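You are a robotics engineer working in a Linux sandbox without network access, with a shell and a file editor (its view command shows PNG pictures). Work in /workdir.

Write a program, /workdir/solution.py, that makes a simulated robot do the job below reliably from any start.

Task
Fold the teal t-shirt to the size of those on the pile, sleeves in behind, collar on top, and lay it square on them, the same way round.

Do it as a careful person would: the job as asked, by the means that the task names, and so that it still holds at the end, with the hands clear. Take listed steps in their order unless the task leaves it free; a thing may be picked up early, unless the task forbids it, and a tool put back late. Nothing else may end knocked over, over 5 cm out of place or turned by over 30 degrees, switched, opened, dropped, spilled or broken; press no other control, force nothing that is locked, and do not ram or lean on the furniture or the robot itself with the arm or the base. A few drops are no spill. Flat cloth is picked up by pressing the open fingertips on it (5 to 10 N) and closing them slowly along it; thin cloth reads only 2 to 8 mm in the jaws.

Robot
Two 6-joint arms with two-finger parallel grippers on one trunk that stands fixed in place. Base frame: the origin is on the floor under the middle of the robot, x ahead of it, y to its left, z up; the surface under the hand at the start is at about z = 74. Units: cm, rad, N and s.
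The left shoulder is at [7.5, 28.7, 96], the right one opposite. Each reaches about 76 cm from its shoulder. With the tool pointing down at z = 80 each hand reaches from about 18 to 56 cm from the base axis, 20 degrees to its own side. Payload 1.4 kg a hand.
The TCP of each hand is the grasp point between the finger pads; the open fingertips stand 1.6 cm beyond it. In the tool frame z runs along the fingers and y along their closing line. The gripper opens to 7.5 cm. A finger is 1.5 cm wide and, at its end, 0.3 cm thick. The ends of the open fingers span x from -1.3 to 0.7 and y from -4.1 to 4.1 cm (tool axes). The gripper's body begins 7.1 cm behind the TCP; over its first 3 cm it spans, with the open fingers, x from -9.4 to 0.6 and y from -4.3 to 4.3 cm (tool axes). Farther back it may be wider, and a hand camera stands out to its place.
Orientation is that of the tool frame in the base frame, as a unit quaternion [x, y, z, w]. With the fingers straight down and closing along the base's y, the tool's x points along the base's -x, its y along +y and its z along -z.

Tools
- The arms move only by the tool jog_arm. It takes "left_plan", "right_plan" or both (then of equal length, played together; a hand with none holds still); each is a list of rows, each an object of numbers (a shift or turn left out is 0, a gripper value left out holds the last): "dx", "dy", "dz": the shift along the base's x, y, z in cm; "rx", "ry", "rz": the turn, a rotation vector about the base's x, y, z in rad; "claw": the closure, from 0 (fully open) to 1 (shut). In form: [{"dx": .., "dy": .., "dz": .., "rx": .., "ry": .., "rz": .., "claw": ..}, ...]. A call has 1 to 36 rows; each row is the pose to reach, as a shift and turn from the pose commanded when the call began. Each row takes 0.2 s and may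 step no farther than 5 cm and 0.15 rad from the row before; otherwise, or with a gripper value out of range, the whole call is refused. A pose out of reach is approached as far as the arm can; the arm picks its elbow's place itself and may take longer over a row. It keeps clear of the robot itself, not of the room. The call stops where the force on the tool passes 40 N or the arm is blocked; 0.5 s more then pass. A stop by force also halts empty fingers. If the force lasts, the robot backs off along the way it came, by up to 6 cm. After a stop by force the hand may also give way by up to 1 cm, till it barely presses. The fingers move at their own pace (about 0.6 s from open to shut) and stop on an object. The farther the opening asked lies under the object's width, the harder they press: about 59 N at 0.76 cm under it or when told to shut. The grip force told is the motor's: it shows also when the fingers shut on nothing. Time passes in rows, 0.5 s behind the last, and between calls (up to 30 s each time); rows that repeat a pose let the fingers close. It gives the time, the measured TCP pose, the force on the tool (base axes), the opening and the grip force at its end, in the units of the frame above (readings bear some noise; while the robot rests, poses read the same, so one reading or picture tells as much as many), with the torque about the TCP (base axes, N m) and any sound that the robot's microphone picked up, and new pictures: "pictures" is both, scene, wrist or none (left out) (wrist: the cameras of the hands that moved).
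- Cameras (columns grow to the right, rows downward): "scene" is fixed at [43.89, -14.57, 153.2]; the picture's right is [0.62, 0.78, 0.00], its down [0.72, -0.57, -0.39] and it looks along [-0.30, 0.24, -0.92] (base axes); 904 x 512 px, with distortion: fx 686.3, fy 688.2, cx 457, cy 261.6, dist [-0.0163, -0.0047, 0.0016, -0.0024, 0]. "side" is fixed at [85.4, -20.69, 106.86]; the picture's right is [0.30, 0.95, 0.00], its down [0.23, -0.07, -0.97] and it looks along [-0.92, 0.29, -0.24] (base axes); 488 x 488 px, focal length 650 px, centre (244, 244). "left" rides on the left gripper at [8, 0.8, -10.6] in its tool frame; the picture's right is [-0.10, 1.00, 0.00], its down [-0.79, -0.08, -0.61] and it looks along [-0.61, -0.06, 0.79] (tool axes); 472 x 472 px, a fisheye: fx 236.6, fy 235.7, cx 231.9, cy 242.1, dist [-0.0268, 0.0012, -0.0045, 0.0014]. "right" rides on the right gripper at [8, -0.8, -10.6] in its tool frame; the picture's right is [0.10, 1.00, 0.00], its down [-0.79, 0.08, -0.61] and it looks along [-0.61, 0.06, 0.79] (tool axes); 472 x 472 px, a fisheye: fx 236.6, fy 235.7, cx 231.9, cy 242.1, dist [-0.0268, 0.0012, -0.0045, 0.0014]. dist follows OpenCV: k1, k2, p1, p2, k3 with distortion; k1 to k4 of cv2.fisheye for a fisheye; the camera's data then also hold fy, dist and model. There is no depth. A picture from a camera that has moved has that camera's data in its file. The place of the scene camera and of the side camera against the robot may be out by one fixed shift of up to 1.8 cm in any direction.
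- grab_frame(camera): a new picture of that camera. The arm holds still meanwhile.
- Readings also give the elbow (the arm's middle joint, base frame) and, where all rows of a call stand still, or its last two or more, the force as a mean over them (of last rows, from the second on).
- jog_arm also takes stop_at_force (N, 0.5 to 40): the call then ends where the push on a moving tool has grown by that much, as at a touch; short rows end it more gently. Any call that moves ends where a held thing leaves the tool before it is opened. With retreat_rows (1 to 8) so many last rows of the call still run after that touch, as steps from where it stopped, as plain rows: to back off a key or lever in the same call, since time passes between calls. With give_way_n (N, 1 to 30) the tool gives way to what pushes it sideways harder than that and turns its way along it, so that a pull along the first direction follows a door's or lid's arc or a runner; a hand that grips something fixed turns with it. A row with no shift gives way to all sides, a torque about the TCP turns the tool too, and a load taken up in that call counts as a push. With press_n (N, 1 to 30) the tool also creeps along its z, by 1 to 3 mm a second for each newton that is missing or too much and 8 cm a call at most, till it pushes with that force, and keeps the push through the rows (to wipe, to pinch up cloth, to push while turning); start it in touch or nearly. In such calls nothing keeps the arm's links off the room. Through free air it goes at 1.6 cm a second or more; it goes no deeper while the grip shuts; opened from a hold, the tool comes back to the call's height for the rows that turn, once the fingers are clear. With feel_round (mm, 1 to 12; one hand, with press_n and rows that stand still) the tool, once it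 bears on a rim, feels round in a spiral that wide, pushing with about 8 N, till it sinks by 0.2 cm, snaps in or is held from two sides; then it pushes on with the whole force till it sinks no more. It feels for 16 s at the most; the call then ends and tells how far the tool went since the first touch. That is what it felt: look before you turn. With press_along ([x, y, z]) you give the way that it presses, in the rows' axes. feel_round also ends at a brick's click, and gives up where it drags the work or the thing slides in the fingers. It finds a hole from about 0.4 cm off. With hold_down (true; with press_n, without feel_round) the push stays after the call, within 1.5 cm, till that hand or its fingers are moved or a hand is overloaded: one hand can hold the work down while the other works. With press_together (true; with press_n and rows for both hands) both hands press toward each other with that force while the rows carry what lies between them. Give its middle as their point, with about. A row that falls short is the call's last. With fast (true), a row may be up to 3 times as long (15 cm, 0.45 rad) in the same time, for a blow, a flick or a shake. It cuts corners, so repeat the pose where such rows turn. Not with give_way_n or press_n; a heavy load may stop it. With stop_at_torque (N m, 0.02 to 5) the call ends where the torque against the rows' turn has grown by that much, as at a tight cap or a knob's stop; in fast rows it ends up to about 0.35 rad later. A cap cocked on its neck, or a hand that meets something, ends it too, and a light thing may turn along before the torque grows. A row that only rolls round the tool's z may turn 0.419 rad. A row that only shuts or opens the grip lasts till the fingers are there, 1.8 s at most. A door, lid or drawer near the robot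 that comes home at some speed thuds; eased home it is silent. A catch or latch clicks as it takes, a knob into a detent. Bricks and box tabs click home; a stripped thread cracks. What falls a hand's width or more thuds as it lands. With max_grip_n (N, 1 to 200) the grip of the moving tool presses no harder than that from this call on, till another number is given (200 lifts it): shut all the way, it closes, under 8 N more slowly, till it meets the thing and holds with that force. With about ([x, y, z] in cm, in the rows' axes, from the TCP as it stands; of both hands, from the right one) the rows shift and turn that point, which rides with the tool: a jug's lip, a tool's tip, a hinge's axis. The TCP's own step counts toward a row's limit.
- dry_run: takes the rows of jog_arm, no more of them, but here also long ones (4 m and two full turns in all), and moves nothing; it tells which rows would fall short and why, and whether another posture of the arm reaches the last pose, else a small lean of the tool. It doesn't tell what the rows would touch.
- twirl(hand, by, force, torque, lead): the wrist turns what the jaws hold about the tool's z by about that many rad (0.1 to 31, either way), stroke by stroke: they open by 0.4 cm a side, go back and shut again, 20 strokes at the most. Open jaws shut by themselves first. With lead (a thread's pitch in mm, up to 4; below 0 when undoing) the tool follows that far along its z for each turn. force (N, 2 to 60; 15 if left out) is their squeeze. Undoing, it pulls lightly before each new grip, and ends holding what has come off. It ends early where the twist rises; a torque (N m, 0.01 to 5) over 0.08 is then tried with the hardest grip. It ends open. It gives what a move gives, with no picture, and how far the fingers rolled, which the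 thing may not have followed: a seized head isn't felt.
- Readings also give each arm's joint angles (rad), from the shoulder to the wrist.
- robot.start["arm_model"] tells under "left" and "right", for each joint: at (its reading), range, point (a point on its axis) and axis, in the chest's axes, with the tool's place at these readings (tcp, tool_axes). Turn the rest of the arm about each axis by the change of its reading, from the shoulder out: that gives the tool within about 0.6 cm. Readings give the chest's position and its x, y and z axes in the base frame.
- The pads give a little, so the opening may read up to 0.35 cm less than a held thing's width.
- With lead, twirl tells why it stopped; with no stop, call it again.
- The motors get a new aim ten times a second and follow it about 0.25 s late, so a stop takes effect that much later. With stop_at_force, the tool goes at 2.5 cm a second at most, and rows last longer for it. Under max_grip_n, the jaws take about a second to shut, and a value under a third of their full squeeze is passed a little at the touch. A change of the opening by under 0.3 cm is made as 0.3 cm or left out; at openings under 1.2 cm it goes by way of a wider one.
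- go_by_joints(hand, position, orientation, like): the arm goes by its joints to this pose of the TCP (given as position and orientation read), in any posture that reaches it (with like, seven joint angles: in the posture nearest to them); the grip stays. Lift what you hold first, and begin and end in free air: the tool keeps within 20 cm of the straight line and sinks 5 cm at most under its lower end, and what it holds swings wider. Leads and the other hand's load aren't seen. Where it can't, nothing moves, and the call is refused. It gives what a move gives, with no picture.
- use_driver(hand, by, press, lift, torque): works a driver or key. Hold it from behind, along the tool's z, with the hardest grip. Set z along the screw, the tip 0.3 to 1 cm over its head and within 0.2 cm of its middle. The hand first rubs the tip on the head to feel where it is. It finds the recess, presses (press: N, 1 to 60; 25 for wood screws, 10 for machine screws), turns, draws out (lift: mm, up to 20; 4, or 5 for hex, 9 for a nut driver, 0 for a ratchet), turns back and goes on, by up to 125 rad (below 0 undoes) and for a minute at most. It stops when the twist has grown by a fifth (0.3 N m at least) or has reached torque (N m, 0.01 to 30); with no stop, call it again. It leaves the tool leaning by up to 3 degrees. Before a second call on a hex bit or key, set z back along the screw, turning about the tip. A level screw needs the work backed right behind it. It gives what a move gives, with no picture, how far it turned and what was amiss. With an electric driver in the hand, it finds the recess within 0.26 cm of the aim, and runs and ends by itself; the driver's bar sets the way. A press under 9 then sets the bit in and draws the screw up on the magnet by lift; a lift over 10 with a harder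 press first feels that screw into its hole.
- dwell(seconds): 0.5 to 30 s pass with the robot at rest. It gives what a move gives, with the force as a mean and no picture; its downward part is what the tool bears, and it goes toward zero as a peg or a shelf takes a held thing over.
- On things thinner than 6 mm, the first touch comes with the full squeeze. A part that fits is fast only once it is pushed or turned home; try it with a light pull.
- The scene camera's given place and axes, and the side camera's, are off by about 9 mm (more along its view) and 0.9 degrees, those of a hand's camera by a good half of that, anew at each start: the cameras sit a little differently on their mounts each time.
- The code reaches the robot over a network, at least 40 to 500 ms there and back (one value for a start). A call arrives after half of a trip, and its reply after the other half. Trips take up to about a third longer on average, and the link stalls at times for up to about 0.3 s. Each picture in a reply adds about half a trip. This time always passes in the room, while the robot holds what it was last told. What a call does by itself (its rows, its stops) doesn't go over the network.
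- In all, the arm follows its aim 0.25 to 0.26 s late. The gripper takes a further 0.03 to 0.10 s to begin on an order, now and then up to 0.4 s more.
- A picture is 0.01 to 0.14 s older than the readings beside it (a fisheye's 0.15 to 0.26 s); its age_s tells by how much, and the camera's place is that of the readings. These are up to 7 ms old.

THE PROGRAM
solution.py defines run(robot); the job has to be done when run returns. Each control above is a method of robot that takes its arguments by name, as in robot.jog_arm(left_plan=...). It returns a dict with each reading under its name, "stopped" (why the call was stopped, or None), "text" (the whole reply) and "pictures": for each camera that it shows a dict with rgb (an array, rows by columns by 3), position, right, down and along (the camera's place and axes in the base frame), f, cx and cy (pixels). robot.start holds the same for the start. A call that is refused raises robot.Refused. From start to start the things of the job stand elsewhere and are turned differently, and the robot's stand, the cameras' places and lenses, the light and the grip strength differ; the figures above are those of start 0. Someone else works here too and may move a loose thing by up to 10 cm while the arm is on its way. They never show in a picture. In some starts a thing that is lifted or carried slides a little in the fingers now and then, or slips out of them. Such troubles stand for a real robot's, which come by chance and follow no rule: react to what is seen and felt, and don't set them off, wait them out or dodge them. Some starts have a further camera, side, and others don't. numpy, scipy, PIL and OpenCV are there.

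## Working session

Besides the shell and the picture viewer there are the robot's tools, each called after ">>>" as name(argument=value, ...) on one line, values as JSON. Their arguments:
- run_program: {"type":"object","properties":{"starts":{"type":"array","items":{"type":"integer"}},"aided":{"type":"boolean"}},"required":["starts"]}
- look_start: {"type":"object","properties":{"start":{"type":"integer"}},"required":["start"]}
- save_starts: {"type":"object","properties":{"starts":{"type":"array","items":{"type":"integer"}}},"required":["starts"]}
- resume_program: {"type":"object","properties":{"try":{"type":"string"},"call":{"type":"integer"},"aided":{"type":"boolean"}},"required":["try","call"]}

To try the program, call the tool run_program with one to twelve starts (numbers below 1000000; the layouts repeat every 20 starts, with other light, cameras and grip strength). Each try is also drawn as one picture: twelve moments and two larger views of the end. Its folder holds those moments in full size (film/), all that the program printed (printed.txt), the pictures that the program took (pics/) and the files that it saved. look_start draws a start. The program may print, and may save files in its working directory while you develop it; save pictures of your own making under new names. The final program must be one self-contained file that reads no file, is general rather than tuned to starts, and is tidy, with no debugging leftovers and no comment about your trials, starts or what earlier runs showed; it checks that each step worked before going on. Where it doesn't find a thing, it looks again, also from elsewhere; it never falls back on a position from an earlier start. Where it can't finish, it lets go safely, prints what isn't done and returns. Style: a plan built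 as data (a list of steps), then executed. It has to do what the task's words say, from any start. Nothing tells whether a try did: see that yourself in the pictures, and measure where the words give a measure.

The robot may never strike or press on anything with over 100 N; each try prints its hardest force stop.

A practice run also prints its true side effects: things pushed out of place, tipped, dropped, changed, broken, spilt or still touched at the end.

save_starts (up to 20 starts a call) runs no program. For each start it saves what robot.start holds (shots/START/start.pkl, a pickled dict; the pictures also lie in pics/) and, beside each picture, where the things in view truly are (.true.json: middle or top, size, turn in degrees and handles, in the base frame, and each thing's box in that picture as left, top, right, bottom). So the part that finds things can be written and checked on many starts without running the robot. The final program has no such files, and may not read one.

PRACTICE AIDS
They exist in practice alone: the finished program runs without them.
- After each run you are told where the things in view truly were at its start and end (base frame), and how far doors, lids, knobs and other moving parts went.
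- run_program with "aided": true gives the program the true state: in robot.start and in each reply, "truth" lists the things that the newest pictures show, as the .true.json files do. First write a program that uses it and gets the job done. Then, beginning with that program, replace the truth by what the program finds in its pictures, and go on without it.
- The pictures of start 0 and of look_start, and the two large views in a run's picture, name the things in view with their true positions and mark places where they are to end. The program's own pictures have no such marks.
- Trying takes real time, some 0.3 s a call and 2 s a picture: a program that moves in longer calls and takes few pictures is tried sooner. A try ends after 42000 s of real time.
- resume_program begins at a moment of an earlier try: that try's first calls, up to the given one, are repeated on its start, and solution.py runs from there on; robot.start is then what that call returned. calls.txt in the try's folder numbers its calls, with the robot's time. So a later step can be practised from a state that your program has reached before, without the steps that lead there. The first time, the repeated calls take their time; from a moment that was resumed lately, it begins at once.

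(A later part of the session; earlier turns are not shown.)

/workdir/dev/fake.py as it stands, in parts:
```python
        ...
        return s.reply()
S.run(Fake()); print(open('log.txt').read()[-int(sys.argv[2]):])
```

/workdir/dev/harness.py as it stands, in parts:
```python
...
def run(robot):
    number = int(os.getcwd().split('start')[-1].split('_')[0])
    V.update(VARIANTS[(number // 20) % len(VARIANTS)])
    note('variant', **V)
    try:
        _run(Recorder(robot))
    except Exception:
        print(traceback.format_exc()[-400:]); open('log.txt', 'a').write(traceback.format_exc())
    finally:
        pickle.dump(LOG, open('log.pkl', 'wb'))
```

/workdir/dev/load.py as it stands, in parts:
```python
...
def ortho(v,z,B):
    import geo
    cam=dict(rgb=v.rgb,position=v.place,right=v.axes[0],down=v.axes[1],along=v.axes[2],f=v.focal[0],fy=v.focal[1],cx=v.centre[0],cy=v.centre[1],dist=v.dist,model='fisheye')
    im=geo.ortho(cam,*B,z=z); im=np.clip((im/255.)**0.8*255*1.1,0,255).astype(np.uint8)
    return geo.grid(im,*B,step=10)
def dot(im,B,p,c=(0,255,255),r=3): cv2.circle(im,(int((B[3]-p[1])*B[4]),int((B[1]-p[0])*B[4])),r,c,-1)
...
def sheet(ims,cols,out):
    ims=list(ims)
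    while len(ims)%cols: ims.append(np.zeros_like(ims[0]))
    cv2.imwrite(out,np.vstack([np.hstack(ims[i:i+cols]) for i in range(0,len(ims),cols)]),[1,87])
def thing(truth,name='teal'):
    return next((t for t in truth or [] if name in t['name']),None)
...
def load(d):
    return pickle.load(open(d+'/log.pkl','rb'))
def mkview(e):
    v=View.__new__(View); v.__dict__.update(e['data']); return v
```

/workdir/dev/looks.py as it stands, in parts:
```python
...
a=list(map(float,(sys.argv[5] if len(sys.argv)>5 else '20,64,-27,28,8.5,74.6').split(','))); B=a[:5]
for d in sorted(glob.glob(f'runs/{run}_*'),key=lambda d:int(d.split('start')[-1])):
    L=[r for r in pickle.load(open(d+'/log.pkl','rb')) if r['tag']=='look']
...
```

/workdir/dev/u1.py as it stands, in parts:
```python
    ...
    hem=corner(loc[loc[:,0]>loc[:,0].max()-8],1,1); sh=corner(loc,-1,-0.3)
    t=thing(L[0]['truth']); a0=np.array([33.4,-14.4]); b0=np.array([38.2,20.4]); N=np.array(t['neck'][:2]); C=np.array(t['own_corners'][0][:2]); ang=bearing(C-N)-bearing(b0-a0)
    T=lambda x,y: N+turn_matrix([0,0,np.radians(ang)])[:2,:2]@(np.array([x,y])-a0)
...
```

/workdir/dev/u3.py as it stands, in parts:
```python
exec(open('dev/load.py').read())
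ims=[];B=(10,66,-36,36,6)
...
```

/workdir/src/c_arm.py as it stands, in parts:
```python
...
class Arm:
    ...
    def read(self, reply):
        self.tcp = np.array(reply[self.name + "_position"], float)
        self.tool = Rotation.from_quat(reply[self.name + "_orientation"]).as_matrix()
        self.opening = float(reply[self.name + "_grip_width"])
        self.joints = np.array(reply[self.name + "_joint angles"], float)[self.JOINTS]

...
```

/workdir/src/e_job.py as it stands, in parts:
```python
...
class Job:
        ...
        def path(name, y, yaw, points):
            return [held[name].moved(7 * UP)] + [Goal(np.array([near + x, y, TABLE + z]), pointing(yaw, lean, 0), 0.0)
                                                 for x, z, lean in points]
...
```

View /workdir/view/a.jpg

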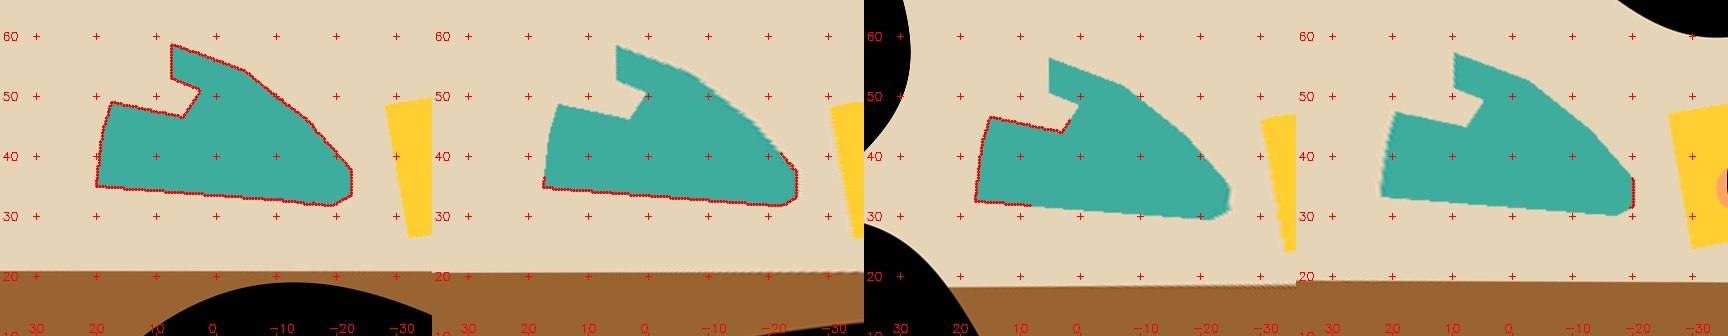

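```bash
cd /workdir; sed -i 's/^S.run(Fake())/S.View.mount=lambda s:None\nS.run(Fake())/' dev/fake.py; python dev/fake.py 0 14000 | grep -v miss | cut -c1-200 | sed 's/F=\[0, 0, 0\]//g; s/real=[0-9]* stop=None//'; for n in 20 40 60 80 100 120 140 160 180 200 220; do python dev/fake.py $n 200 | tail -2 | cut -c1-150; done
```

```text
  # variant {'arch': 1.5, 'close': 0, 'open': 3.5, 'brush': 3.5, 'y': -17.5, 'hem': [-1, 7.5, 6.5], 'cuff': [1.0, -1.0], 'grab': 1.5, 'loss': 1.3, 'farlean': 0, 'half': {'left': [1, -30, 20, [-30, 25,
1 jog_arm find_things/look_at_pile/survey/move/jog t=2.4  | l n=8 p=[32.93, 36.16, 94.64]  w=7.5 g=0 | r n=8 p=[33.58, -37.02, 100.57]  w=7.5 g=0
2 grab_frame find_things/look_at_pile/survey/view t=2.7 
  # pile {'pile': [[26.41, -39.9], 9.59], 'size': [21.58, 18.01]}
3 jog_arm find_things/look_at_shirt/survey/move/jog t=5.3  | l n=9 p=[32.93, 36.16, 94.64]  w=7.5 g=0 | r n=9 p=[29.36, -2.98, 102.51]  w=7.5 g=0
4 grab_frame find_things/look_at_shirt/survey/view t=5.6 
5 grab_frame find_things/view t=5.9 
6 jog_arm lay_out/pinch/move/jog t=9.7  | l n=15 p=[45.93, 13.91, 81.81]  w=4.5 g=0 | r n=15 p=[32.67, -20.73, 81.81]  w=5.0 g=0
7 grab_frame lay_out/pinch/view t=10.0 
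  # slip {'name': 'left', 'slip': [-0.09, -0.42, -0.2], 'doubt': 0.0, 'goal': [45.97, 14.0, 74.2]}
8 grab_frame lay_out/pinch/view t=10.3 
  # slip {'name': 'right', 'slip': [-0.03, -0.03, 0.04], 'doubt': 0.0, 'goal': [32.67, -20.77, 74.2]}
9 jog_arm lay_out/pinch/move/jog t=11.9  | l n=4 p=[44.9, 14.9, 75.8]  w=4.5 g=0 | r n=4 p=[32.12, -21.04, 75.8]  w=5.0 g=0
  # sunk {'sunk': {'left': -0.2, 'right': -0.2}}
10 jog_arm lay_out/pinch/move/jog t=13.1  | l n=2 p=[45.48, 14.61, 75.8]  w=0.3 g=0 | r n=2 p=[32.52, -20.84, 75.8]  w=0.3 g=0
  # held {'widths': {'left': 0.3, 'right': 0.3}}
  # place {'near': 26.5, 'right': -17.5, 'room': [19.5, 82.75]}
11 jog_arm lay_out/move/jog t=16.7  | l n=14 p=[53.2, 21.95, 114.68]  w=0.3 g=0 | r n=14 p=[53.25, -17.48, 113.57]  w=0.3 g=0
12 jog_arm lay_out/move/jog t=21.3  | l n=19 p=[32.96, 21.92, 77.41]  w=0.3 g=0 | r n=19 p=[27.47, -17.46, 77.2]  w=0.3 g=0
13 jog_arm lay_out/let_go/move/jog t=23.5  | l n=7 p=[35.47, 21.92, 86.41]  w=3.5 g=0 | r n=7 p=[24.97, -17.46, 86.2]  w=3.5 g=0
14 jog_arm lay_out/look_at_shirt/survey/move/jog t=27.3  | l n=15 p=[32.89, 36.1, 94.61]  w=7.5 g=0 | r n=15 p=[29.36, -3.01, 102.5]  w=7.5 g=0
15 grab_frame lay_out/look_at_shirt/survey/view t=27.6 
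  # flat {'frame': [[36.12, -19.75], 89.84], 'hem': [42.8, 16.76], 'cuff': [9.57, 26.1]}
16 jog_arm fold_far_side/pinch/move/jog t=30.8  | l n=12 p=[52.38, 20.95, 81.81]  w=4.5 g=0 | r n=12 p=[60.86, -9.9, 81.64]  w=4.5 g=0
17 grab_frame fold_far_side/pinch/view t=31.1 
  # slip {'name': 'left', 'slip': [0.35, 0.3, 0.1], 'doubt': 0.0, 'goal': [52.39, 21.0, 74.2]}
18 grab_frame fold_far_side/pinch/view t=31.4 
  # slip {'name': 'right', 'slip': [0.41, -0.24, -0.37], 'doubt': 0.0, 'goal': [61.25, -9.25, 74.2]}
19 jog_arm fold_far_side/pinch/move/jog t=33.2  | l n=5 p=[50.75, 21.03, 75.8]  w=4.5 g=0 | r n=5 p=[57.82, -10.47, 75.66]  w=4.5 g=0
  # sunk {'sunk': {'left': -0.2, 'right': -0.18}}
20 jog_arm fold_far_side/pinch/move/jog t=34.4  | l n=2 p=[51.47, 20.81, 75.8]  w=0.3 g=0 | r n=2 p=[57.82, -10.47, 75.66]  w=0.3 g=0
  # held {'widths': {'left': 0.3, 'right': 0.3}}
21 jog_arm fold_far_side/move/jog t=38.6  | l n=17 p=[40.85, 20.97, 77.81]  w=0.3 g=0 | r n=17 p=[32.63, -9.14, 77.8]  w=0.3 g=0
22 jog_arm fold_far_side/let_go/move/jog t=40.8  | l n=7 p=[38.35, 20.97, 86.81]  w=3.5 g=0 | r n=7 p=[30.13, -9.13, 86.8]  w=3.5 g=0
23 jog_arm fold_far_side/look_at_shirt/survey/move/jog t=44.8  | l n=16 p=[32.89, 36.1, 94.61]  w=7.5 g=0 | r n=16 p=[29.37, -3.02, 102.5]  w=7.5 g=0
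24 grab_frame fold_far_side/look_at_shirt/survey/view t=45.1 
  # strip {'frame': [[35.88, -19.25], 90.0], 'length': 42.25, 'width': 18.75, 'collar': -0.5, 'hem': 42.25}
25 jog_arm fold_in_half/pinch/move/jog t=47.9  | l n=10 p=[43.56, 21.72, 81.97]  w=4.5 g=0 | r n=10 p=[27.24, 21.03, 81.88]  w=4.5 g=0
26 grab_frame fold_in_half/pinch/view t=48.2 
  # slip {'name': 'left', 'slip': [-0.01, -0.04, -0.07], 'doubt': 0.0, 'goal': [44.05, 21.5, 74.4]}
27 grab_frame fold_in_half/pinch/view t=48.5 
  # slip {'name': 'right', 'slip': [0.01, -0.0, -0.02], 'doubt': 0.0, 'goal': [27.7, 21.5, 74.4]}
28 jog_arm fold_in_half/pinch/move/jog t=50.1  | l n=4 p=[41.44, 22.16, 75.74]  w=4.5 g=0 | r n=4 p=[26.1, 18.46, 75.72]  w=4.5 g=0
  # sunk {'sunk': {'left': 0.05, 'right': 0.01}}
29 jog_arm fold_in_half/pinch/move/jog t=51.3  | l n=2 p=[42.08, 22.03, 75.73]  w=0.3 g=0 | r n=2 p=[26.49, 19.44, 75.71]  w=0.3 g=0
  # held {'widths': {'left': 0.3, 'right': 0.3}}
30 jog_arm fold_in_half/move/jog t=54.3  | l n=11 p=[43.53, 4.59, 90.31]  w=0.3 g=0 | r n=11 p=[27.31, 3.67, 90.22]  w=0.3 g=0
31 jog_arm fold_in_half/move/jog t=56.9  | l n=9 p=[43.49, -12.57, 79.02]  w=0.3 g=0 | r n=9 p=[27.41, -13.69, 78.91]  w=0.3 g=0
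32 jog_arm fold_in_half/let_go/move/jog t=59.3  | l n=8 p=[43.42, -15.0, 87.99]  w=3.5 g=0 | r n=8 p=[27.41, -16.19, 87.91]  w=3.5 g=0
33 jog_arm fold_in_half/look_at_shirt/survey/move/jog t=62.9  | l n=14 p=[32.89, 36.09, 94.61]  w=7.5 g=0 | r n=14 p=[29.37, -3.03, 102.5]  w=7.5 g=0
34 grab_frame fold_in_half/look_at_shirt/survey/view t=63.2 
35 jog_arm lay_on_pile/look_at_pile/survey/move/jog t=65.8  | l n=9 p=[32.89, 36.09, 94.61]  w=7.5 g=0 | r n=9 p=[33.59, -37.01, 100.56]  w=7.5 g=0
36 grab_frame lay_on_pile/look_at_pile/survey/view t=66.1 
  # pile {'pile': [[26.46, -40.11], 10.48], 'size': [21.63, 17.98]}
  # packet {'box': [[35.38, -7.88], -90.0], 'length': 22.25, 'width': 18.25}
37 jog_arm lay_on_pile/pinch/move/jog t=69.1  | r n=11 p=[35.35, 2.27, 82.2]  w=6.0 g=0
38 grab_frame lay_on_pile/pinch/view t=69.4 
  # slip {'name': 'right', 'slip': [-0.1, -0.26, 0.14], 'doubt': 0.0, 'goal': [35.38, 2.25, 74.6]}
39 jog_arm lay_on_pile/pinch/move/jog t=71.0  | r n=4 p=[34.84, 1.94, 75.8]  w=6.0 g=0
  # sunk {'sunk': {'right': 0.2}}
40 jog_arm lay_on_pile/pinch/move/jog t=72.0  | r n=1 p=[35.12, 2.21, 75.8]  w=6.0 g=0
  # sunk {'sunk': {'right': -0.2}}
41 jog_arm lay_on_pile/pinch/move/jog t=73.2  | r n=2 p=[34.83, 1.93, 75.8]  w=0.3 g=0
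  # held {'widths': {'right': 0.3}}
42 jog_arm lay_on_pile/move/jog t=77.2  | r n=16 p=[34.64, -16.34, 106.4]  w=0.3 g=0
43 jog_arm lay_on_pile/move/jog t=81.0  | r n=15 p=[49.78, -35.52, 105.29]  w=0.3 g=0
44 jog_arm lay_on_pile/move/jog t=83.6  | r n=9 p=[37.68, -37.87, 90.88]  w=0.3 g=0
45 jog_arm lay_on_pile/move/jog t=85.6  | r n=6 p=[27.94, -39.85, 81.8]  w=0.3 g=0
46 jog_arm lay_on_pile/let_go/move/jog t=87.8  | r n=7 p=[25.48, -40.31, 90.8]  w=3.5 g=0
47 jog_arm lay_on_pile/survey/move/jog t=91.6  | l n=15 p=[32.89, 36.09, 94.61]  w=7.5 g=0 | r n=15 p=[33.59, -37.01, 100.55]  w=7.5 g=0
48 grab_frame lay_on_pile/survey/view t=91.9 

48 grab_frame lay_on_pile/survey/view t=93.5 real=2 stop=None

48 grab_frame lay_on_pile/survey/view t=91.7 real=2 stop=None

48 grab_frame lay_on_pile/survey/view t=92.7 real=2 stop=None

48 grab_frame lay_on_pile/survey/view t=91.5 real=2 stop=None

48 grab_frame lay_on_pile/survey/view t=91.9 real=2 stop=None

48 grab_frame lay_on_pile/survey/view t=91.3 real=2 stop=None

48 grab_frame lay_on_pile/survey/view t=93.9 real=2 stop=None

48 grab_frame lay_on_pile/survey/view t=91.5 real=2 stop=None

48 grab_frame lay_on_pile/survey/view t=92.3 real=2 stop=None

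48 grab_frame lay_on_pile/survey/view t=92.5 real=2 stop=None

48 grab_frame lay_on_pile/survey/view t=93.1 real=2 stop=None
```

>>> run_program(starts=[244,260,281,303,326,348,369,390,411,433,455,477], aided=true)

```text
start 244: the program ran to its end; ended at 48 s after 29 calls; force stops 0; side effects: child tee is still touched; picture: runs/007_start244/film.png
truly, at the start (base frame, cm): teal t-shirt middle [39.6, -1.8, 75.2], its own corners (two of the hem, then the upper outer ends) [[47.1, 15.1, 75.1], [42.6, 12.4, 74.2], [54.1, 2.6, 74.8], [41.0, -11.5, 74.6]], the middle of its top edge [40.8, -19.5, 74.2], 47% lying open; folded yellow t-shirt middle [38.6, -40.8, 77.1], turned -78.0 degrees; folded white t-shirt middle [38.5, -39.9, 75.0], turned -80.0 degrees
truly, at the end (base frame, cm): teal t-shirt middle [34.8, 2.5, 74.8], its own corners (two of the hem, then the upper outer ends) [[35.5, 23.8, 75.0], [36.3, 24.2, 76.0], [30.8, -7.5, 76.3], [37.5, -7.2, 74.5]], the middle of its top edge [35.5, -17.0, 74.2], 48% lying open; bread basket middle [79.0, 29.0, 76.0], turned 90.0 degrees; checked napkin middle [78.9, -5.5, 75.3], its own corners [[93.1, 9.2, 74.0], [67.3, 12.0, 74.0], [68.0, -22.0, 74.0], [84.2, -23.6, 74.0]], 65% lying open
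t call last):
  File "solution.py", line 821, in run
    _run(Recorder(robot))
    ~~~~^^^^^^^^^^^^^^^^^
  File "solution.py", line 754, in run
    step(job)
    ~~~~^^^^^
  File "solution.py", line 715, in fold_in_half
    held = self.pinch(grips, TABLE + 0.8)
  File "solution.py", line 616, in pinch
    raise Trouble("the fingers shut on nothing")
<run_path>.Trouble: the fingers shut on nothing

start 260: the program ran to its end; ended at 59 s after 31 calls; force stops 0; side effects: child tee is still touched; picture: runs/007_start260/film.png
truly, at the start (base frame, cm): teal t-shirt middle [39.4, 2.7, 75.2], its own corners (two of the hem, then the upper outer ends) [[42.2, 21.0, 75.1], [38.6, 17.2, 74.2], [52.2, 10.7, 74.9], [43.3, -6.2, 74.6]], the middle of its top edge [45.2, -14.0, 74.2], 47% lying open; folded yellow t-shirt middle [45.3, -38.8, 77.1], turned -102.0 degrees; folded white t-shirt middle [45.1, -38.8, 75.0], turned -104.0 degrees
truly, at the end (base frame, cm): teal t-shirt middle [36.3, -6.2, 76.6], its own corners (two of the hem, then the upper outer ends) [[34.2, -5.4, 83.3], [40.9, -7.0, 83.2], [32.5, -8.4, 75.7], [39.4, -8.2, 74.5]], the middle of its top edge [38.6, -18.9, 74.2], 27% lying open; folded white t-shirt middle [45.1, -38.8, 75.0], turned -104.0 degrees; folded yellow t-shirt middle [45.3, -38.8, 77.1], turned -102.0 degrees; checked napkin middle [78.9, -0.5, 75.3], its own corners [[93.1, 14.2, 74.0], [67.3, 17.0, 74.0], [68.0, -17.0, 74.0], [84.2, -18.6, 74.0]], 65% lying open; wooden cruet stand middle [73.6, -34.0, 75.3], turned 90.0 degrees
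le "solution.py", line 355, in move
    self.jog(rows[first:first + 36], options)
    ~~~~~~~~^^^^^^^^^^^^^^^^^^^^^^^^^^^^^^^^^
  File "solution.py", line 390, in jog
    raise Trouble("a move was cut short: " + cut_short)
<run_path>.Trouble: a move was cut short: left hand out of reach, approached as far as the arm can: row 6 (row 6: the arm would meet the other arm; short by 1.3 cm and 0.0 rad)

start 281: the program ran to its end; ended at 49 s after 28 calls; force stops 0; side effects: none; picture: runs/007_start281/film.png
truly, at the start (base frame, cm): teal t-shirt middle [35.4, 1.2, 75.2], its own corners (two of the hem, then the upper outer ends) [[38.2, 19.5, 75.1], [34.6, 15.7, 74.2], [48.2, 9.2, 74.9], [39.3, -7.7, 74.6]], the middle of its top edge [41.2, -15.5, 74.2], 47% lying open; folded yellow t-shirt middle [37.7, -45.8, 77.1], turned -79.0 degrees; folded white t-shirt middle [37.7, -44.8, 75.0], turned -81.0 degrees; wooden cruet stand middle [68.6, -39.0, 75.3], turned 90.0 degrees
truly, at the end (base frame, cm): teal t-shirt middle [34.7, 0.5, 74.8], its own corners (two of the hem, then the upper outer ends) [[34.4, 22.2, 76.8], [36.4, 21.2, 76.0], [30.2, -9.9, 76.6], [36.9, -8.4, 74.6]], the middle of its top edge [35.3, -18.8, 74.2], 50% lying open; bread basket middle [74.0, 29.0, 76.0], turned 90.0 degrees; checked napkin middle [73.9, -5.5, 75.3], its own corners [[88.1, 9.2, 74.0], [62.3, 12.0, 74.0], [63.0, -22.0, 74.0], [79.2, -23.6, 74.0]], 65% lying open
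lution.py", line 355, in move
    self.jog(rows[first:first + 36], options)
    ~~~~~~~~^^^^^^^^^^^^^^^^^^^^^^^^^^^^^^^^^
  File "solution.py", line 390, in jog
    raise Trouble("a move was cut short: " + cut_short)
<run_path>.Trouble: a move was cut short: right hand out of reach, approached as far as the arm can: row 2 (row 2: the arm would meet the robot's body; short by 2.1 cm and 0.052 rad)

start 303: the program ran to its end; ended at 37 s after 23 calls; force stops 1, the hardest at 40 N; side effects: child tee is still touched; picture: runs/007_start303/film.png
truly, at the start (base frame, cm): teal t-shirt middle [42.8, 2.5, 75.2], its own corners (two of the hem, then the upper outer ends) [[45.0, 20.9, 75.1], [41.5, 16.9, 74.2], [55.3, 11.0, 74.8], [47.0, -6.3, 74.6]], the middle of its top edge [49.2, -14.0, 74.2], 46% lying open; folded yellow t-shirt middle [48.0, -37.9, 77.1], turned -122.0 degrees; folded white t-shirt middle [47.8, -37.1, 75.0], turned -124.0 degrees
truly, at the end (base frame, cm): teal t-shirt middle [38.6, 2.3, 74.7], its own corners (two of the hem, then the upper outer ends) [[35.8, 24.1, 75.9], [48.3, 23.8, 74.4], [56.9, -8.6, 74.5], [35.9, -6.4, 74.7]], the middle of its top edge [35.1, -17.2, 74.2], 73% lying open; checked napkin middle [78.9, -0.5, 75.3], its own corners [[93.1, 14.2, 74.0], [67.3, 17.0, 74.0], [68.0, -17.0, 74.0], [84.2, -18.6, 74.0]], 65% lying open; folded white t-shirt middle [47.8, -37.1, 75.0], turned -124.0 degrees; folded yellow t-shirt middle [48.0, -37.9, 77.1], turned -122.0 degrees; wooden cruet stand middle [73.6, -34.0, 75.3], turned 90.0 degrees; bread basket middle [79.0, 34.0, 76.0], turned 90.0 degrees; white salt pot middle [86.0, -24.0, 77.3], turned 90.0 degrees; yellow oil cruet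 middle [86.0, -30.5, 79.8], turned 90.0 degrees; blue saffron pot middle [84.8, -37.5, 77.3], turned 90.0 degrees; red vinegar cruet middle [84.8, -44.5, 79.8], turned 90.0 degrees
, in move
    self.jog(rows[first:first + 36], options)
    ~~~~~~~~^^^^^^^^^^^^^^^^^^^^^^^^^^^^^^^^^
  File "solution.py", line 390, in jog
    raise Trouble("a move was cut short: " + cut_short)
<run_path>.Trouble: a move was cut short: stopped in row 1 (right hand): the force on the tool passed its limit at 40 N (the readings are from after the stop); the commanded pose is now the measured one

start 326: the program ran to its end; ended at 55 s after 33 calls; force stops 1, the hardest at 40 N; side effects: child tee is still touched; picture: runs/007_start326/film.png
truly, at the start (base frame, cm): teal t-shirt middle [33.9, -9.5, 75.2], its own corners (two of the hem, then the upper outer ends) [[41.1, 7.6, 75.1], [36.7, 4.7, 74.2], [48.3, -4.8, 74.8], [35.5, -19.1, 74.6]], the middle of its top edge [35.5, -27.2, 74.2], 47% lying open; folded yellow t-shirt middle [44.9, -46.7, 77.1], turned -95.0 degrees; folded white t-shirt middle [44.7, -46.8, 75.0], turned -98.0 degrees
truly, at the end (base frame, cm): teal t-shirt middle [34.6, 0.7, 74.9], its own corners (two of the hem, then the upper outer ends) [[36.0, 22.1, 75.9], [37.3, 20.9, 77.2], [31.4, -10.1, 77.3], [37.1, -8.7, 74.5]], the middle of its top edge [35.8, -17.6, 74.3], 45% lying open; folded white t-shirt middle [44.7, -46.8, 75.0], turned -98.0 degrees; folded yellow t-shirt middle [44.9, -46.7, 77.1], turned -95.0 degrees; checked napkin middle [78.9, -10.5, 75.3], its own corners [[93.1, 4.2, 74.0], [67.3, 7.0, 74.0], [68.0, -27.0, 74.0], [84.2, -28.6, 74.0]], 65% lying open; wooden cruet stand middle [73.6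, -44.0, 75.3], turned 90.0 degrees
, in move
    self.jog(rows[first:first + 36], options)
    ~~~~~~~~^^^^^^^^^^^^^^^^^^^^^^^^^^^^^^^^^
  File "solution.py", line 390, in jog
    raise Trouble("a move was cut short: " + cut_short)
<run_path>.Trouble: a move was cut short: stopped in row 2 (right hand): the force on the tool passed its limit at 40 N (the readings are from after the stop); the commanded pose is now the measured one

start 348: the program ran to its end; ended at 53 s after 25 calls; force stops 0; side effects: none; picture: runs/007_start348/film.png
truly, at the start (base frame, cm): teal t-shirt middle [42.7, -8.5, 75.2], its own corners (two of the hem, then the upper outer ends) [[49.6, 8.7, 75.1], [45.2, 5.8, 74.2], [57.0, -3.6, 74.8], [44.5, -18.1, 74.6]], the middle of its top edge [44.6, -26.1, 74.2], 47% lying open; folded yellow t-shirt middle [38.4, -49.8, 77.1], turned -105.0 degrees; folded white t-shirt middle [38.2, -49.6, 75.0], turned -107.0 degrees
truly, at the end (base frame, cm): teal t-shirt middle [36.0, -2.0, 74.9], its own corners (two of the hem, then the upper outer ends) [[35.4, 18.6, 76.6], [38.9, 20.5, 76.1], [35.4, -12.7, 76.2], [40.5, -11.6, 74.5]], the middle of its top edge [39.8, -21.5, 74.2], 45% lying open; folded white t-shirt middle [38.2, -49.6, 75.0], turned -107.0 degrees; folded yellow t-shirt middle [38.4, -49.8, 77.1], turned -105.0 degrees; checked napkin middle [78.9, -10.5, 75.3], its own corners [[93.1, 4.2, 74.0], [67.3, 7.0, 74.0], [68.0, -27.0, 74.0], [84.2, -28.6, 74.0]], 65% lying open; wooden cruet stand middle [73.6, -44.0, 75.3], turned 90.0 degrees
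k)
    ~~~~~^^^^^^^^^^^^^^^^^^^^^^
  File "solution.py", line 355, in move
    self.jog(rows[first:first + 36], options)
    ~~~~~~~~^^^^^^^^^^^^^^^^^^^^^^^^^^^^^^^^^
  File "solution.py", line 390, in jog
    raise Trouble("a move was cut short: " + cut_short)
<run_path>.Trouble: a move was cut short: stopped in row 14 (right hand): the arm was blocked; the commanded pose is now the measured one

start 369: the program ran to its end; ended at 47 s after 28 calls; force stops 0; side effects: child tee is still touched; picture: runs/007_start369/film.png
truly, at the start (base frame, cm): teal t-shirt middle [42.6, 7.1, 75.2], its own corners (two of the hem, then the upper outer ends) [[46.1, 25.3, 75.1], [42.3, 21.6, 74.2], [55.7, 14.7, 74.8], [46.2, -2.0, 74.6]], the middle of its top edge [47.8, -9.9, 74.2], 47% lying open; folded yellow t-shirt middle [47.8, -35.4, 77.1], turned -77.0 degrees; folded white t-shirt middle [47.7, -34.5, 75.0], turned -79.0 degrees
truly, at the end (base frame, cm): teal t-shirt middle [35.0, 2.0, 74.9], its own corners (two of the hem, then the upper outer ends) [[36.1, 24.0, 75.2], [37.4, 23.3, 76.1], [33.7, -8.2, 75.8], [35.2, -7.7, 74.5]], the middle of its top edge [34.8, -17.4, 74.2], 50% lying open; bread basket middle [79.0, 39.0, 76.0], turned 90.0 degrees; checked napkin middle [78.9, 4.5, 75.3], its own corners [[93.1, 19.2, 74.0], [67.3, 22.0, 74.0], [68.0, -12.0, 74.0], [84.2, -13.6, 74.0]], 65% lying open
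lution.py", line 355, in move
    self.jog(rows[first:first + 36], options)
    ~~~~~~~~^^^^^^^^^^^^^^^^^^^^^^^^^^^^^^^^^
  File "solution.py", line 390, in jog
    raise Trouble("a move was cut short: " + cut_short)
<run_path>.Trouble: a move was cut short: right hand out of reach, approached as far as the arm can: row 3 (row 3: the arm would meet the robot's body; short by 4.4 cm and 0.087 rad)

start 390: the program ran to its end; ended at 56 s after 29 calls; force stops 0; side effects: child tee is still touched; picture: runs/007_start390/film.png
truly, at the start (base frame, cm): teal t-shirt middle [33.3, 0.1, 75.2], its own corners (two of the hem, then the upper outer ends) [[39.2, 17.7, 75.1], [34.9, 14.5, 74.2], [47.3, 5.9, 74.8], [35.7, -9.4, 74.6]], the middle of its top edge [36.2, -17.4, 74.2], 48% lying open; folded yellow t-shirt middle [45.3, -40.6, 77.1], turned -74.0 degrees; folded white t-shirt middle [45.2, -39.9, 75.0], turned -76.0 degrees
truly, at the end (base frame, cm): teal t-shirt middle [34.2, 1.8, 74.9], its own corners (two of the hem, then the upper outer ends) [[35.7, 23.5, 74.9], [33.6, 22.3, 75.8], [31.5, -9.3, 77.6], [37.2, -7.5, 74.9]], the middle of its top edge [36.0, -17.5, 74.2], 45% lying open; bread basket middle [79.0, 29.0, 76.0], turned 90.0 degrees; checked napkin middle [78.9, -5.5, 75.3], its own corners [[93.1, 9.2, 74.0], [67.3, 12.0, 74.0], [68.0, -22.0, 74.0], [84.2, -23.6, 74.0]], 65% lying open
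t call last):
  File "solution.py", line 821, in run
    _run(Recorder(robot))
    ~~~~^^^^^^^^^^^^^^^^^
  File "solution.py", line 754, in run
    step(job)
    ~~~~^^^^^
  File "solution.py", line 715, in fold_in_half
    held = self.pinch(grips, TABLE + 0.8)
  File "solution.py", line 616, in pinch
    raise Trouble("the fingers shut on nothing")
<run_path>.Trouble: the fingers shut on nothing

start 411: the program ran to its end; ended at 54 s after 30 calls; force stops 0; side effects: none; picture: runs/007_start411/film.png
truly, at the start (base frame, cm): teal t-shirt middle [36.6, -11.9, 75.2], its own corners (two of the hem, then the upper outer ends) [[40.3, 6.3, 75.1], [36.5, 2.6, 74.2], [49.8, -4.5, 74.9], [40.1, -21.0, 74.6]], the middle of its top edge [41.6, -28.9, 74.2], 47% lying open; folded yellow t-shirt middle [50.4, -49.9, 77.1], turned -87.0 degrees; folded white t-shirt middle [50.5, -49.5, 75.0], turned -89.0 degrees
truly, at the end (base frame, cm): teal t-shirt middle [35.6, 0.7, 74.9], its own corners (two of the hem, then the upper outer ends) [[36.9, 22.8, 74.8], [38.3, 20.5, 75.8], [31.7, -10.7, 76.9], [37.5, -7.9, 74.8]], the middle of its top edge [36.0, -18.5, 74.2], 47% lying open; bread basket middle [84.0, 24.0, 76.0], turned 90.0 degrees
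solution.py", line 355, in move
    self.jog(rows[first:first + 36], options)
    ~~~~~~~~^^^^^^^^^^^^^^^^^^^^^^^^^^^^^^^^^
  File "solution.py", line 390, in jog
    raise Trouble("a move was cut short: " + cut_short)
<run_path>.Trouble: a move was cut short: right hand out of reach, approached as far as the arm can: row 2 (row 2: the arm would meet the robot's body; short by 1.3 cm and 0.0 rad)

start 433: the program ran to its end; ended at 48 s after 28 calls; force stops 0; side effects: none; picture: runs/007_start433/film.png
truly, at the start (base frame, cm): teal t-shirt middle [47.9, -3.9, 75.2], its own corners (two of the hem, then the upper outer ends) [[57.4, 12.0, 75.1], [52.6, 9.8, 74.2], [62.8, -1.2, 74.9], [48.2, -13.7, 74.6]], the middle of its top edge [47.0, -21.6, 74.2], 47% lying open; folded yellow t-shirt middle [45.6, -40.3, 77.1], turned -91.0 degrees; folded white t-shirt middle [45.4, -40.1, 75.0], turned -93.0 degrees
truly, at the end (base frame, cm): teal t-shirt middle [35.6, 1.8, 74.9], its own corners (two of the hem, then the upper outer ends) [[35.2, 23.2, 76.6], [38.0, 23.0, 76.5], [33.9, -9.0, 77.5], [38.6, -7.5, 74.5]], the middle of its top edge [36.9, -17.4, 74.2], 47% lying open; bread basket middle [84.0, 29.0, 76.0], turned 90.0 degrees
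solution.py", line 355, in move
    self.jog(rows[first:first + 36], options)
    ~~~~~~~~^^^^^^^^^^^^^^^^^^^^^^^^^^^^^^^^^
  File "solution.py", line 390, in jog
    raise Trouble("a move was cut short: " + cut_short)
<run_path>.Trouble: a move was cut short: right hand out of reach, approached as far as the arm can: row 1 (row 1: the arm would meet the robot's body; short by 0.4 cm and 0.0 rad)

start 455: the program ran to its end; ended at 40 s after 19 calls; force stops 1, the hardest at 40 N; side effects: child tee is still touched; picture: runs/007_start455/film.png
truly, at the start (base frame, cm): teal t-shirt middle [37.8, 2.6, 75.2], its own corners (two of the hem, then the upper outer ends) [[47.2, 18.6, 75.1], [42.4, 16.4, 74.2], [52.7, 5.4, 74.9], [38.1, -7.1, 74.6]], the middle of its top edge [37.0, -15.1, 74.2], 47% lying open; folded yellow t-shirt middle [40.2, -36.1, 77.1], turned -91.0 degrees; folded white t-shirt middle [40.0, -35.9, 75.0], turned -94.0 degrees
truly, at the end (base frame, cm): teal t-shirt middle [37.4, 1.2, 74.7], its own corners (two of the hem, then the upper outer ends) [[35.6, 22.7, 75.7], [50.2, 22.6, 74.2], [58.2, -9.6, 74.5], [34.5, -9.2, 74.6]], the middle of its top edge [33.6, -18.1, 74.2], 73% lying open; checked napkin middle [78.9, -0.5, 75.3], its own corners [[93.1, 14.2, 74.0], [67.3, 17.0, 74.0], [68.0, -17.0, 74.0], [84.2, -18.6, 74.0]], 65% lying open; wooden cruet stand middle [73.6, -34.0, 75.3], turned 90.0 degrees; folded white t-shirt middle [40.0, -35.9, 75.0], turned -94.0 degrees; bread basket middle [79.0, 34.0, 76.0], turned 90.0 degrees; folded yellow t-shirt middle [40.2, -36.1, 77.1], turned -91.0 degrees; white salt pot middle [86.0, -24.0, 77.3], turned 90.0 degrees; yellow oil cruet middle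 [86.0, -30.5, 79.8], turned 90.0 degrees; blue saffron pot middle [84.8, -37.5, 77.3], turned 90.0 degrees
, in move
    self.jog(rows[first:first + 36], options)
    ~~~~~~~~^^^^^^^^^^^^^^^^^^^^^^^^^^^^^^^^^
  File "solution.py", line 390, in jog
    raise Trouble("a move was cut short: " + cut_short)
<run_path>.Trouble: a move was cut short: stopped in row 5 (right hand): the force on the tool passed its limit at 40 N (the readings are from after the stop); the commanded pose is now the measured one

start 477: the program ran to its end; ended at 55 s after 30 calls; force stops 0; side effects: child tee is still touched; picture: runs/007_start477/film.png
truly, at the start (base frame, cm): teal t-shirt middle [37.2, -8.7, 75.2], its own corners (two of the hem, then the upper outer ends) [[39.5, 9.7, 75.1], [36.0, 5.8, 74.2], [49.8, -0.3, 74.9], [41.4, -17.5, 74.6]], the middle of its top edge [43.5, -25.3, 74.2], 47% lying open; folded yellow t-shirt middle [40.4, -47.6, 77.1], turned -74.0 degrees; folded white t-shirt middle [40.2, -46.8, 75.0], turned -76.0 degrees
truly, at the end (base frame, cm): teal t-shirt middle [35.1, 1.8, 74.8], its own corners (two of the hem, then the upper outer ends) [[35.7, 24.2, 75.7], [35.4, 22.4, 77.1], [31.9, -10.0, 77.0], [36.6, -7.4, 74.5]], the middle of its top edge [34.5, -17.5, 74.2], 49% lying open; bread basket middle [74.0, 24.0, 76.0], turned 90.0 degrees; checked napkin middle [73.9, -10.5, 75.3], its own corners [[88.1, 4.2, 74.0], [62.3, 7.0, 74.0], [63.0, -27.0, 74.0], [79.2, -28.6, 74.0]], 65% lying open
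t call last):
  File "solution.py", line 821, in run
    _run(Recorder(robot))
    ~~~~^^^^^^^^^^^^^^^^^
  File "solution.py", line 754, in run
    step(job)
    ~~~~^^^^^
  File "solution.py", line 715, in fold_in_half
    held = self.pinch(grips, TABLE + 0.8)
  File "solution.py", line 616, in pinch
    raise Trouble("the fingers shut on nothing")
<run_path>.Trouble: the fingers shut on nothing
```

```bash
cd /workdir; sed -i 's/print(traceback.format_exc()\[-400:\])/print(traceback.format_exc().splitlines()[-1][-150:])/' dev/harness.py
cat > dev/lg.sh <<'E'
# lg.sh run_start tailcount
grep -v '^ *File\|^    \|^Trace\|variant' /workdir/runs/$1/log.txt | sed 's/real=[0-9]* //; s/stop=None//; s#/move/jog##; s/jog_arm //; s/grab_frame/GF/' | tail -$2 | cut -c1-${3:-260}
E
sh dev/lg.sh 007_start244 100; echo; sh dev/lg.sh 007_start303 14; echo;  sh dev/lg.sh 007_start455 8
```

```text
1 find_things/look_at_pile/survey t=2.1  | l n=7 p=[33.3, 36.55, 94.63] F=[-2.1, -1.4, 0.1] w=7.49 g=0.0 | r n=7 p=[33.89, -37.23, 100.56] F=[-2.8, 1.2, -1.6] w=7.49 g=0.0
  # miss {'left': [0.56, 0.25, -0.16], 'right': [0.26, -0.19, -0.04]}
2 GF find_things/look_at_pile/survey/view t=None 
  # pile {'pile': [[27.7, -44.01], 15.71], 'size': [23.16, 18.85]}
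3 find_things/look_at_shirt/survey t=4.8  | l n=9 p=[32.64, 36.46, 94.8] F=[2.4, 0.4, 0.5] w=7.49 g=0.0 | r n=9 p=[29.05, -2.9, 102.11] F=[-1.0, -3.6, -2.5] w=7.49 g=0.0
  # miss {'left': [-0.1, 0.11, 0.01], 'right': [-0.02, 0.05, -0.38]}
4 GF find_things/look_at_shirt/survey/view t=None 
5 GF find_things/view t=None 
6 lay_out/pinch t=8.8  | l n=15 p=[45.59, 12.07, 82.18] F=[-4.1, 2.1, 0.7] w=4.5 g=0.1 | r n=15 p=[31.5, -21.31, 81.57] F=[-1.4, 1.0, 2.0] w=5.0 g=0.1
  # miss {'left': [0.05, 0.14, 0.13], 'right': [-0.11, 0.11, -0.18]}
7 GF lay_out/pinch/view t=None 
  # slip {'name': 'left', 'slip': [0.2, -0.8, 0.38], 'doubt': 0.0, 'goal': [45.94, 12.26, 74.2]}
8 GF lay_out/pinch/view t=None 
  # slip {'name': 'right', 'slip': [-0.15, 0.5, -0.48], 'doubt': 0.0, 'goal': [31.75, -21.44, 74.2]}
9 lay_out/pinch t=10.6  | l n=4 p=[44.83, 13.03, 75.91] F=[0.6, -0.6, 11.6] w=4.5 g=0.3 | r n=4 p=[30.95, -22.3, 75.58] F=[-2.8, 2.2, 16.8] w=4.97 g=0.1
  # miss {'left': [-0.58, 0.29, 0.06], 'right': [-0.84, -0.41, 0.04]}
  # sunk {'sunk': {'left': -0.06, 'right': -0.04}}
10 lay_out/pinch t=12.1  | l n=2 p=[44.77, 13.28, 76.08] F=[2.3, -1.7, 9.1] w=0.32 g=56.9 | r n=2 p=[32.87, -22.11, 75.56] F=[-2.4, -1.1, 9.7] w=0.22 g=56.9
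  # miss {'left': [-0.58, 0.52, 0.3], 'right': [1.13, -0.22, -0.01]}
  # held {'widths': {'left': 0.32, 'right': 0.22}}
  # place {'near': 26.5, 'right': -17.5, 'room': [19.75, 66.0]}
11 lay_out t=15.6  | l n=14 p=[52.33, 22.03, 115.39] F=[-3.5, 1.7, -2.7] w=0.32 g=56.7 | r n=14 p=[53.25, -17.21, 113.45] F=[-2.4, -1.4, -1.3] w=0.22 g=57.3
  # miss {'left': [-0.24, 0.01, -0.06], 'right': [0.06, 0.25, -0.06]}
12 lay_out t=20.0  | l n=19 p=[32.61, 21.49, 77.55] F=[-2.9, 1.3, 0.6] w=0.32 g=57.5 | r n=19 p=[27.73, -17.16, 77.15] F=[1.5, 0.3, 1.8] w=0.22 g=57.2
  # miss {'left': [0.03, -0.2, -0.13], 'right': [0.48, 0.33, -0.02]}
13 lay_out/let_go t=22.1  | l n=7 p=[35.22, 21.66, 86.93] F=[0.3, 0.0, -1.1] w=3.53 g=0.0 | r n=7 p=[24.93, -17.09, 86.45] F=[-0.9, 0.7, -1.7] w=3.53 g=0.1
  # miss {'left': [0.04, -0.07, 0.26], 'right': [0.17, 0.42, 0.29]}
14 lay_out/look_at_shirt/survey t=25.9  | l n=16 p=[32.45, 36.28, 95.05] F=[0.7, 0.2, -2.9] w=7.49 g=0.1 | r n=16 p=[29.2, -3.23, 102.49] F=[-1.8, -2.5, -2.1] w=7.49 g=0.0
  # miss {'left': [-0.25, -0.04, 0.27], 'right': [0.06, -0.18, -0.01]}
15 GF lay_out/look_at_shirt/survey/view t=None 
  # flat {'frame': [[34.38, -19.25], 90.0], 'hem': [42.0, 16.62], 'cuff': [10.0, 24.38]}
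16 fold_far_side/pinch t=29.2  | l n=12 p=[50.1, 20.5, 82.04] F=[-4.1, 1.5, -0.7] w=4.5 g=0.0 | r n=12 p=[57.3, -8.93, 82.14] F=[-6.9, -2.0, -0.4] w=4.5 g=0.1
  # miss {'left': [0.05, -0.15, -0.03], 'right': [-0.1, -0.01, 0.38]}
17 GF fold_far_side/pinch/view t=None 
  # slip {'name': 'left', 'slip': [0.46, -0.3, -0.08], 'doubt': 0.0, 'goal': [50.4, 20.75, 74.2]}
18 GF fold_far_side/pinch/view t=None 
  # slip {'name': 'right', 'slip': [-0.03, -0.18, -0.25], 'doubt': 0.01, 'goal': [57.75, -8.25, 74.2]}
19 fold_far_side/pinch t=31.0  | l n=4 p=[49.3, 20.89, 75.66] F=[-0.6, 0.1, 9.2] w=4.5 g=0.4 | r n=4 p=[56.91, -8.66, 75.84] F=[2.9, -0.5, 14.3] w=4.5 g=0.3
  # miss {'left': [-0.32, -0.03, -0.15], 'right': [-0.52, 0.01, 0.33]}
  # sunk {'sunk': {'left': 0.15, 'right': -0.33}}
20 fold_far_side/pinch t=32.5  | l n=2 p=[48.86, 21.06, 75.91] F=[3.1, -1.1, 7.4] w=0.29 g=57.3 | r n=2 p=[56.55, -8.29, 76.01] F=[1.7, 1.0, 7.5] w=0.29 g=57.2
  # miss {'left': [-0.82, 0.12, 0.11], 'right': [-0.92, 0.36, 0.44]}
  # held {'widths': {'left': 0.29, 'right': 0.29}}
21 fold_far_side t=36.3  | l n=16 p=[38.81, 20.49, 77.94] F=[2.9, -0.5, -1.1] w=0.29 g=57.5 | r n=16 p=[32.35, -8.19, 77.89] F=[1.9, -1.4, 1.1] w=0.29 g=56.9
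  # miss {'left': [-0.03, -0.03, -0.1], 'right': [0.01, 0.05, 0.13]}
22 fold_far_side/let_go t=38.3  | l n=7 p=[36.58, 20.41, 87.15] F=[0.2, -1.2, -2.1] w=3.49 g=0.0 | r n=7 p=[30.2, -7.85, 87.07] F=[-0.6, 0.3, -0.2] w=3.46 g=0.0
  # miss {'left': [0.38, -0.06, 0.13], 'right': [0.43, 0.4, 0.31]}
23 fold_far_side/look_at_shirt/survey t=42.1  | l n=16 p=[32.5, 36.25, 95.02] F=[0.6, -0.7, -2.1] w=7.49 g=0.0 | r n=16 p=[29.13, -3.21, 102.39] F=[-2.1, -3.2, -1.0] w=7.49 g=0.1
  # miss {'left': [-0.2, -0.1, 0.25], 'right': [0.0, -0.22, -0.11]}
24 GF fold_far_side/look_at_shirt/survey/view t=None 
  # strip {'frame': [[34.57, -18.2], 85.0], 'length': 42.51, 'width': 18.23, 'collar': -0.92, 'hem': 42.19}
25 fold_in_half/pinch t=45.1  | l n=10 p=[45.55, 21.88, 82.47] F=[-2.9, 0.2, 0.8] w=4.46 g=0.1 | r n=10 p=[29.29, 21.97, 81.74] F=[-2.2, -6.5, -1.0] w=4.46 g=0.0
  # miss {'left': [0.12, 0.1, 0.02], 'right': [-0.01, -0.62, -0.2]}
26 GF fold_in_half/pinch/view t=None 
  # slip {'name': 'left', 'slip': [0.09, 0.07, 0.1], 'doubt': 0.0, 'goal': [46.0, 21.65, 74.4]}
27 GF fold_in_half/pinch/view t=None 
  # slip {'name': 'right', 'slip': [0.35, -0.26, -0.58], 'doubt': 0.0, 'goal': [30.23, 23.03, 74.4]}
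28 fold_in_half/pinch t=46.9  | l n=4 p=[44.02, 21.94, 76.08] F=[0.1, 2.8, 14.9] w=4.46 g=0.1 | r n=4 p=[28.74, 22.44, 76.44] F=[-2.4, -6.3, 12.9] w=4.46 g=0.4
  # miss {'left': [-1.31, 0.21, -0.1], 'right': [-0.26, -0.36, 0.67]}
  # sunk {'sunk': {'left': 0.1, 'right': -0.67}}
29 fold_in_half/pinch t=48.4  | l n=2 p=[43.74, 21.04, 76.1] F=[-2.0, -1.8, 14.2] w=0.0 g=44.4 | r n=2 p=[29.59, 22.29, 76.43] F=[-0.4, -4.1, 12.7] w=0.29 g=57.1
  # miss {'left': [-1.7, -0.7, -0.15], 'right': [0.69, -0.5, 0.72]}
  # held {'widths': {'left': 0.0, 'right': 0.29}}
<run_path>.Trouble: the fingers shut on nothing

18 fold_far_side/pinch t=32.5  | l n=13 p=[50.83, 21.84, 82.03] F=[-4.0, 1.3, -0.1] w=4.48 g=0.1 | r n=13 p=[57.54, -7.78, 83.1] F=[-6.4, -3.1, 0.1] w=4.48 g=0.1
  # miss {'left': [-0.16, -0.04, -0.05], 'right': [0.33, -0.23, 0.82]}
19 GF fold_far_side/pinch/view t=None 
  # slip {'name': 'left', 'slip': [0.57, -0.33, 0.19], 'doubt': 0.0, 'goal': [51.15, 22.25, 74.2]}
20 GF fold_far_side/pinch/view t=None 
  # slip {'name': 'right', 'slip': [-1.5, 0.52, -6.11], 'doubt': 0.0, 'goal': [57.5, -7.75, 74.2]}
21 fold_far_side/pinch t=34.7  | l n=4 p=[49.48, 22.48, 75.47] F=[-0.9, -1.6, 10.9] w=4.48 g=0.1 | r n=4 p=[56.65, -8.27, 78.25] F=[-8.2, -1.9, 20.8] w=4.44 g=0.0
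  # miss {'left': [-0.99, 0.32, -0.33], 'right': [-2.16, -0.2, 2.21]}
  # sunk {'sunk': {'left': 0.33, 'right': -2.21}}
22 fold_far_side/pinch t=35.5  | l n=1 p=[49.47, 22.47, 75.43] F=[0.5, -1.4, 13.2] w=4.48 g=0.0 | r n=1 p=[54.94, -8.99, 76.13] F=[-24.6, -7.4, 17.5] w=4.44 g=0.1
  # miss {'left': [-1.0, 0.35, 0.13], 'right': [-3.95, -0.96, 0.23]}
  # sunk {'sunk': {'left': -0.13, 'right': -0.23}}
23 fold_far_side/pinch t=36.7 stop=stopped in row 1 (right hand): the force on the tool passed its limit at 40 N (the readings are from after the stop); the commanded pose is now the measured one | l n=3 p=[48.29, 22.73, 75.71] F=[-0.6, 0.3, 5.4] w=0.32 g=51.7
<run_path>.Trouble: a move was cut short: stopped in row 1 (right hand): the force on the tool passed its limit at 40 N (the readings are from after the stop); the commanded pose is now the measured one

16 fold_far_side/pinch t=36.0  | l n=13 p=[50.19, 21.15, 81.93] F=[-5.5, 2.5, 0.4] w=4.51 g=0.0 | r n=13 p=[58.37, -8.44, 82.26] F=[-1.0, -0.2, 0.4] w=4.51 g=0.2
  # miss {'left': [-0.11, -0.0, 0.2], 'right': [0.46, 0.01, 0.68]}
17 GF fold_far_side/pinch/view t=None 
  # slip {'name': 'left', 'slip': [0.19, -0.15, -0.17], 'doubt': 0.0, 'goal': [49.9, 21.0, 74.2]}
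18 GF fold_far_side/pinch/view t=None 
  # slip {'name': 'right', 'slip': [0.07, -0.04, 0.02], 'doubt': 0.01, 'goal': [58.0, -7.75, 74.2]}
19 fold_far_side/pinch t=39.7 stop=stopped in row 5 (right hand): the force on the tool passed its limit at 40 N (the readings are from after the stop); the commanded pose is now the measured one | l n=5 p=[49.8, 21.35, 75.91] F=[0.6, -1.0, 3.2] w=4.51 g=0.3 |
<run_path>.Trouble: a move was cut short: stopped in row 5 (right hand): the force on the tool passed its limit at 40 N (the readings are from after the stop); the commanded pose is now the measured one
```

```bash
cd /workdir; cat > dev/maps.py <<'E'
exec(open('dev/load.py').read())
# maps.py out run where cols [B,z] : last survey view of that step for each start
out,run,where,cols=sys.argv[1],sys.argv[2],sys.argv[3],int(sys.argv[4]); ims=[]
a=list(map(float,(sys.argv[5] if len(sys.argv)>5 else '20,64,-26,29,7,74.6').split(','))); B=a[:5]
for d in sorted(glob.glob(f'runs/{run}_*'),key=lambda d:int(d.split('start')[-1])):
    if not os.path.exists(d+'/log.pkl'): continue
    L=load(d); I=[i for i,e in enumerate(L) if e['kind']=='view' and where in e['where'] and 'survey' in e['where'] and 'look_at_pile' not in e['where']]
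    if not I: continue
    e=L[I[0]]; im=ortho(mkview(e),a[5],B); t=thing(L[I[0]-1]['reply'].get('truth'))
    if t:
        for p in t['own_corners']+[t['neck']]: dot(im,B,p,r=2)
    cv2.putText(im,d.split('start')[-1],(30,18),0,0.6,(255,0,0),2); ims.append(im)
sheet(ims,cols,out)
E
python dev/maps.py view/a.jpg 007 lay_out 4; python dev/maps.py view/b.jpg 007 fold_far 4 20,52,-26,29,7,74.8
```

```text
(no output)
```

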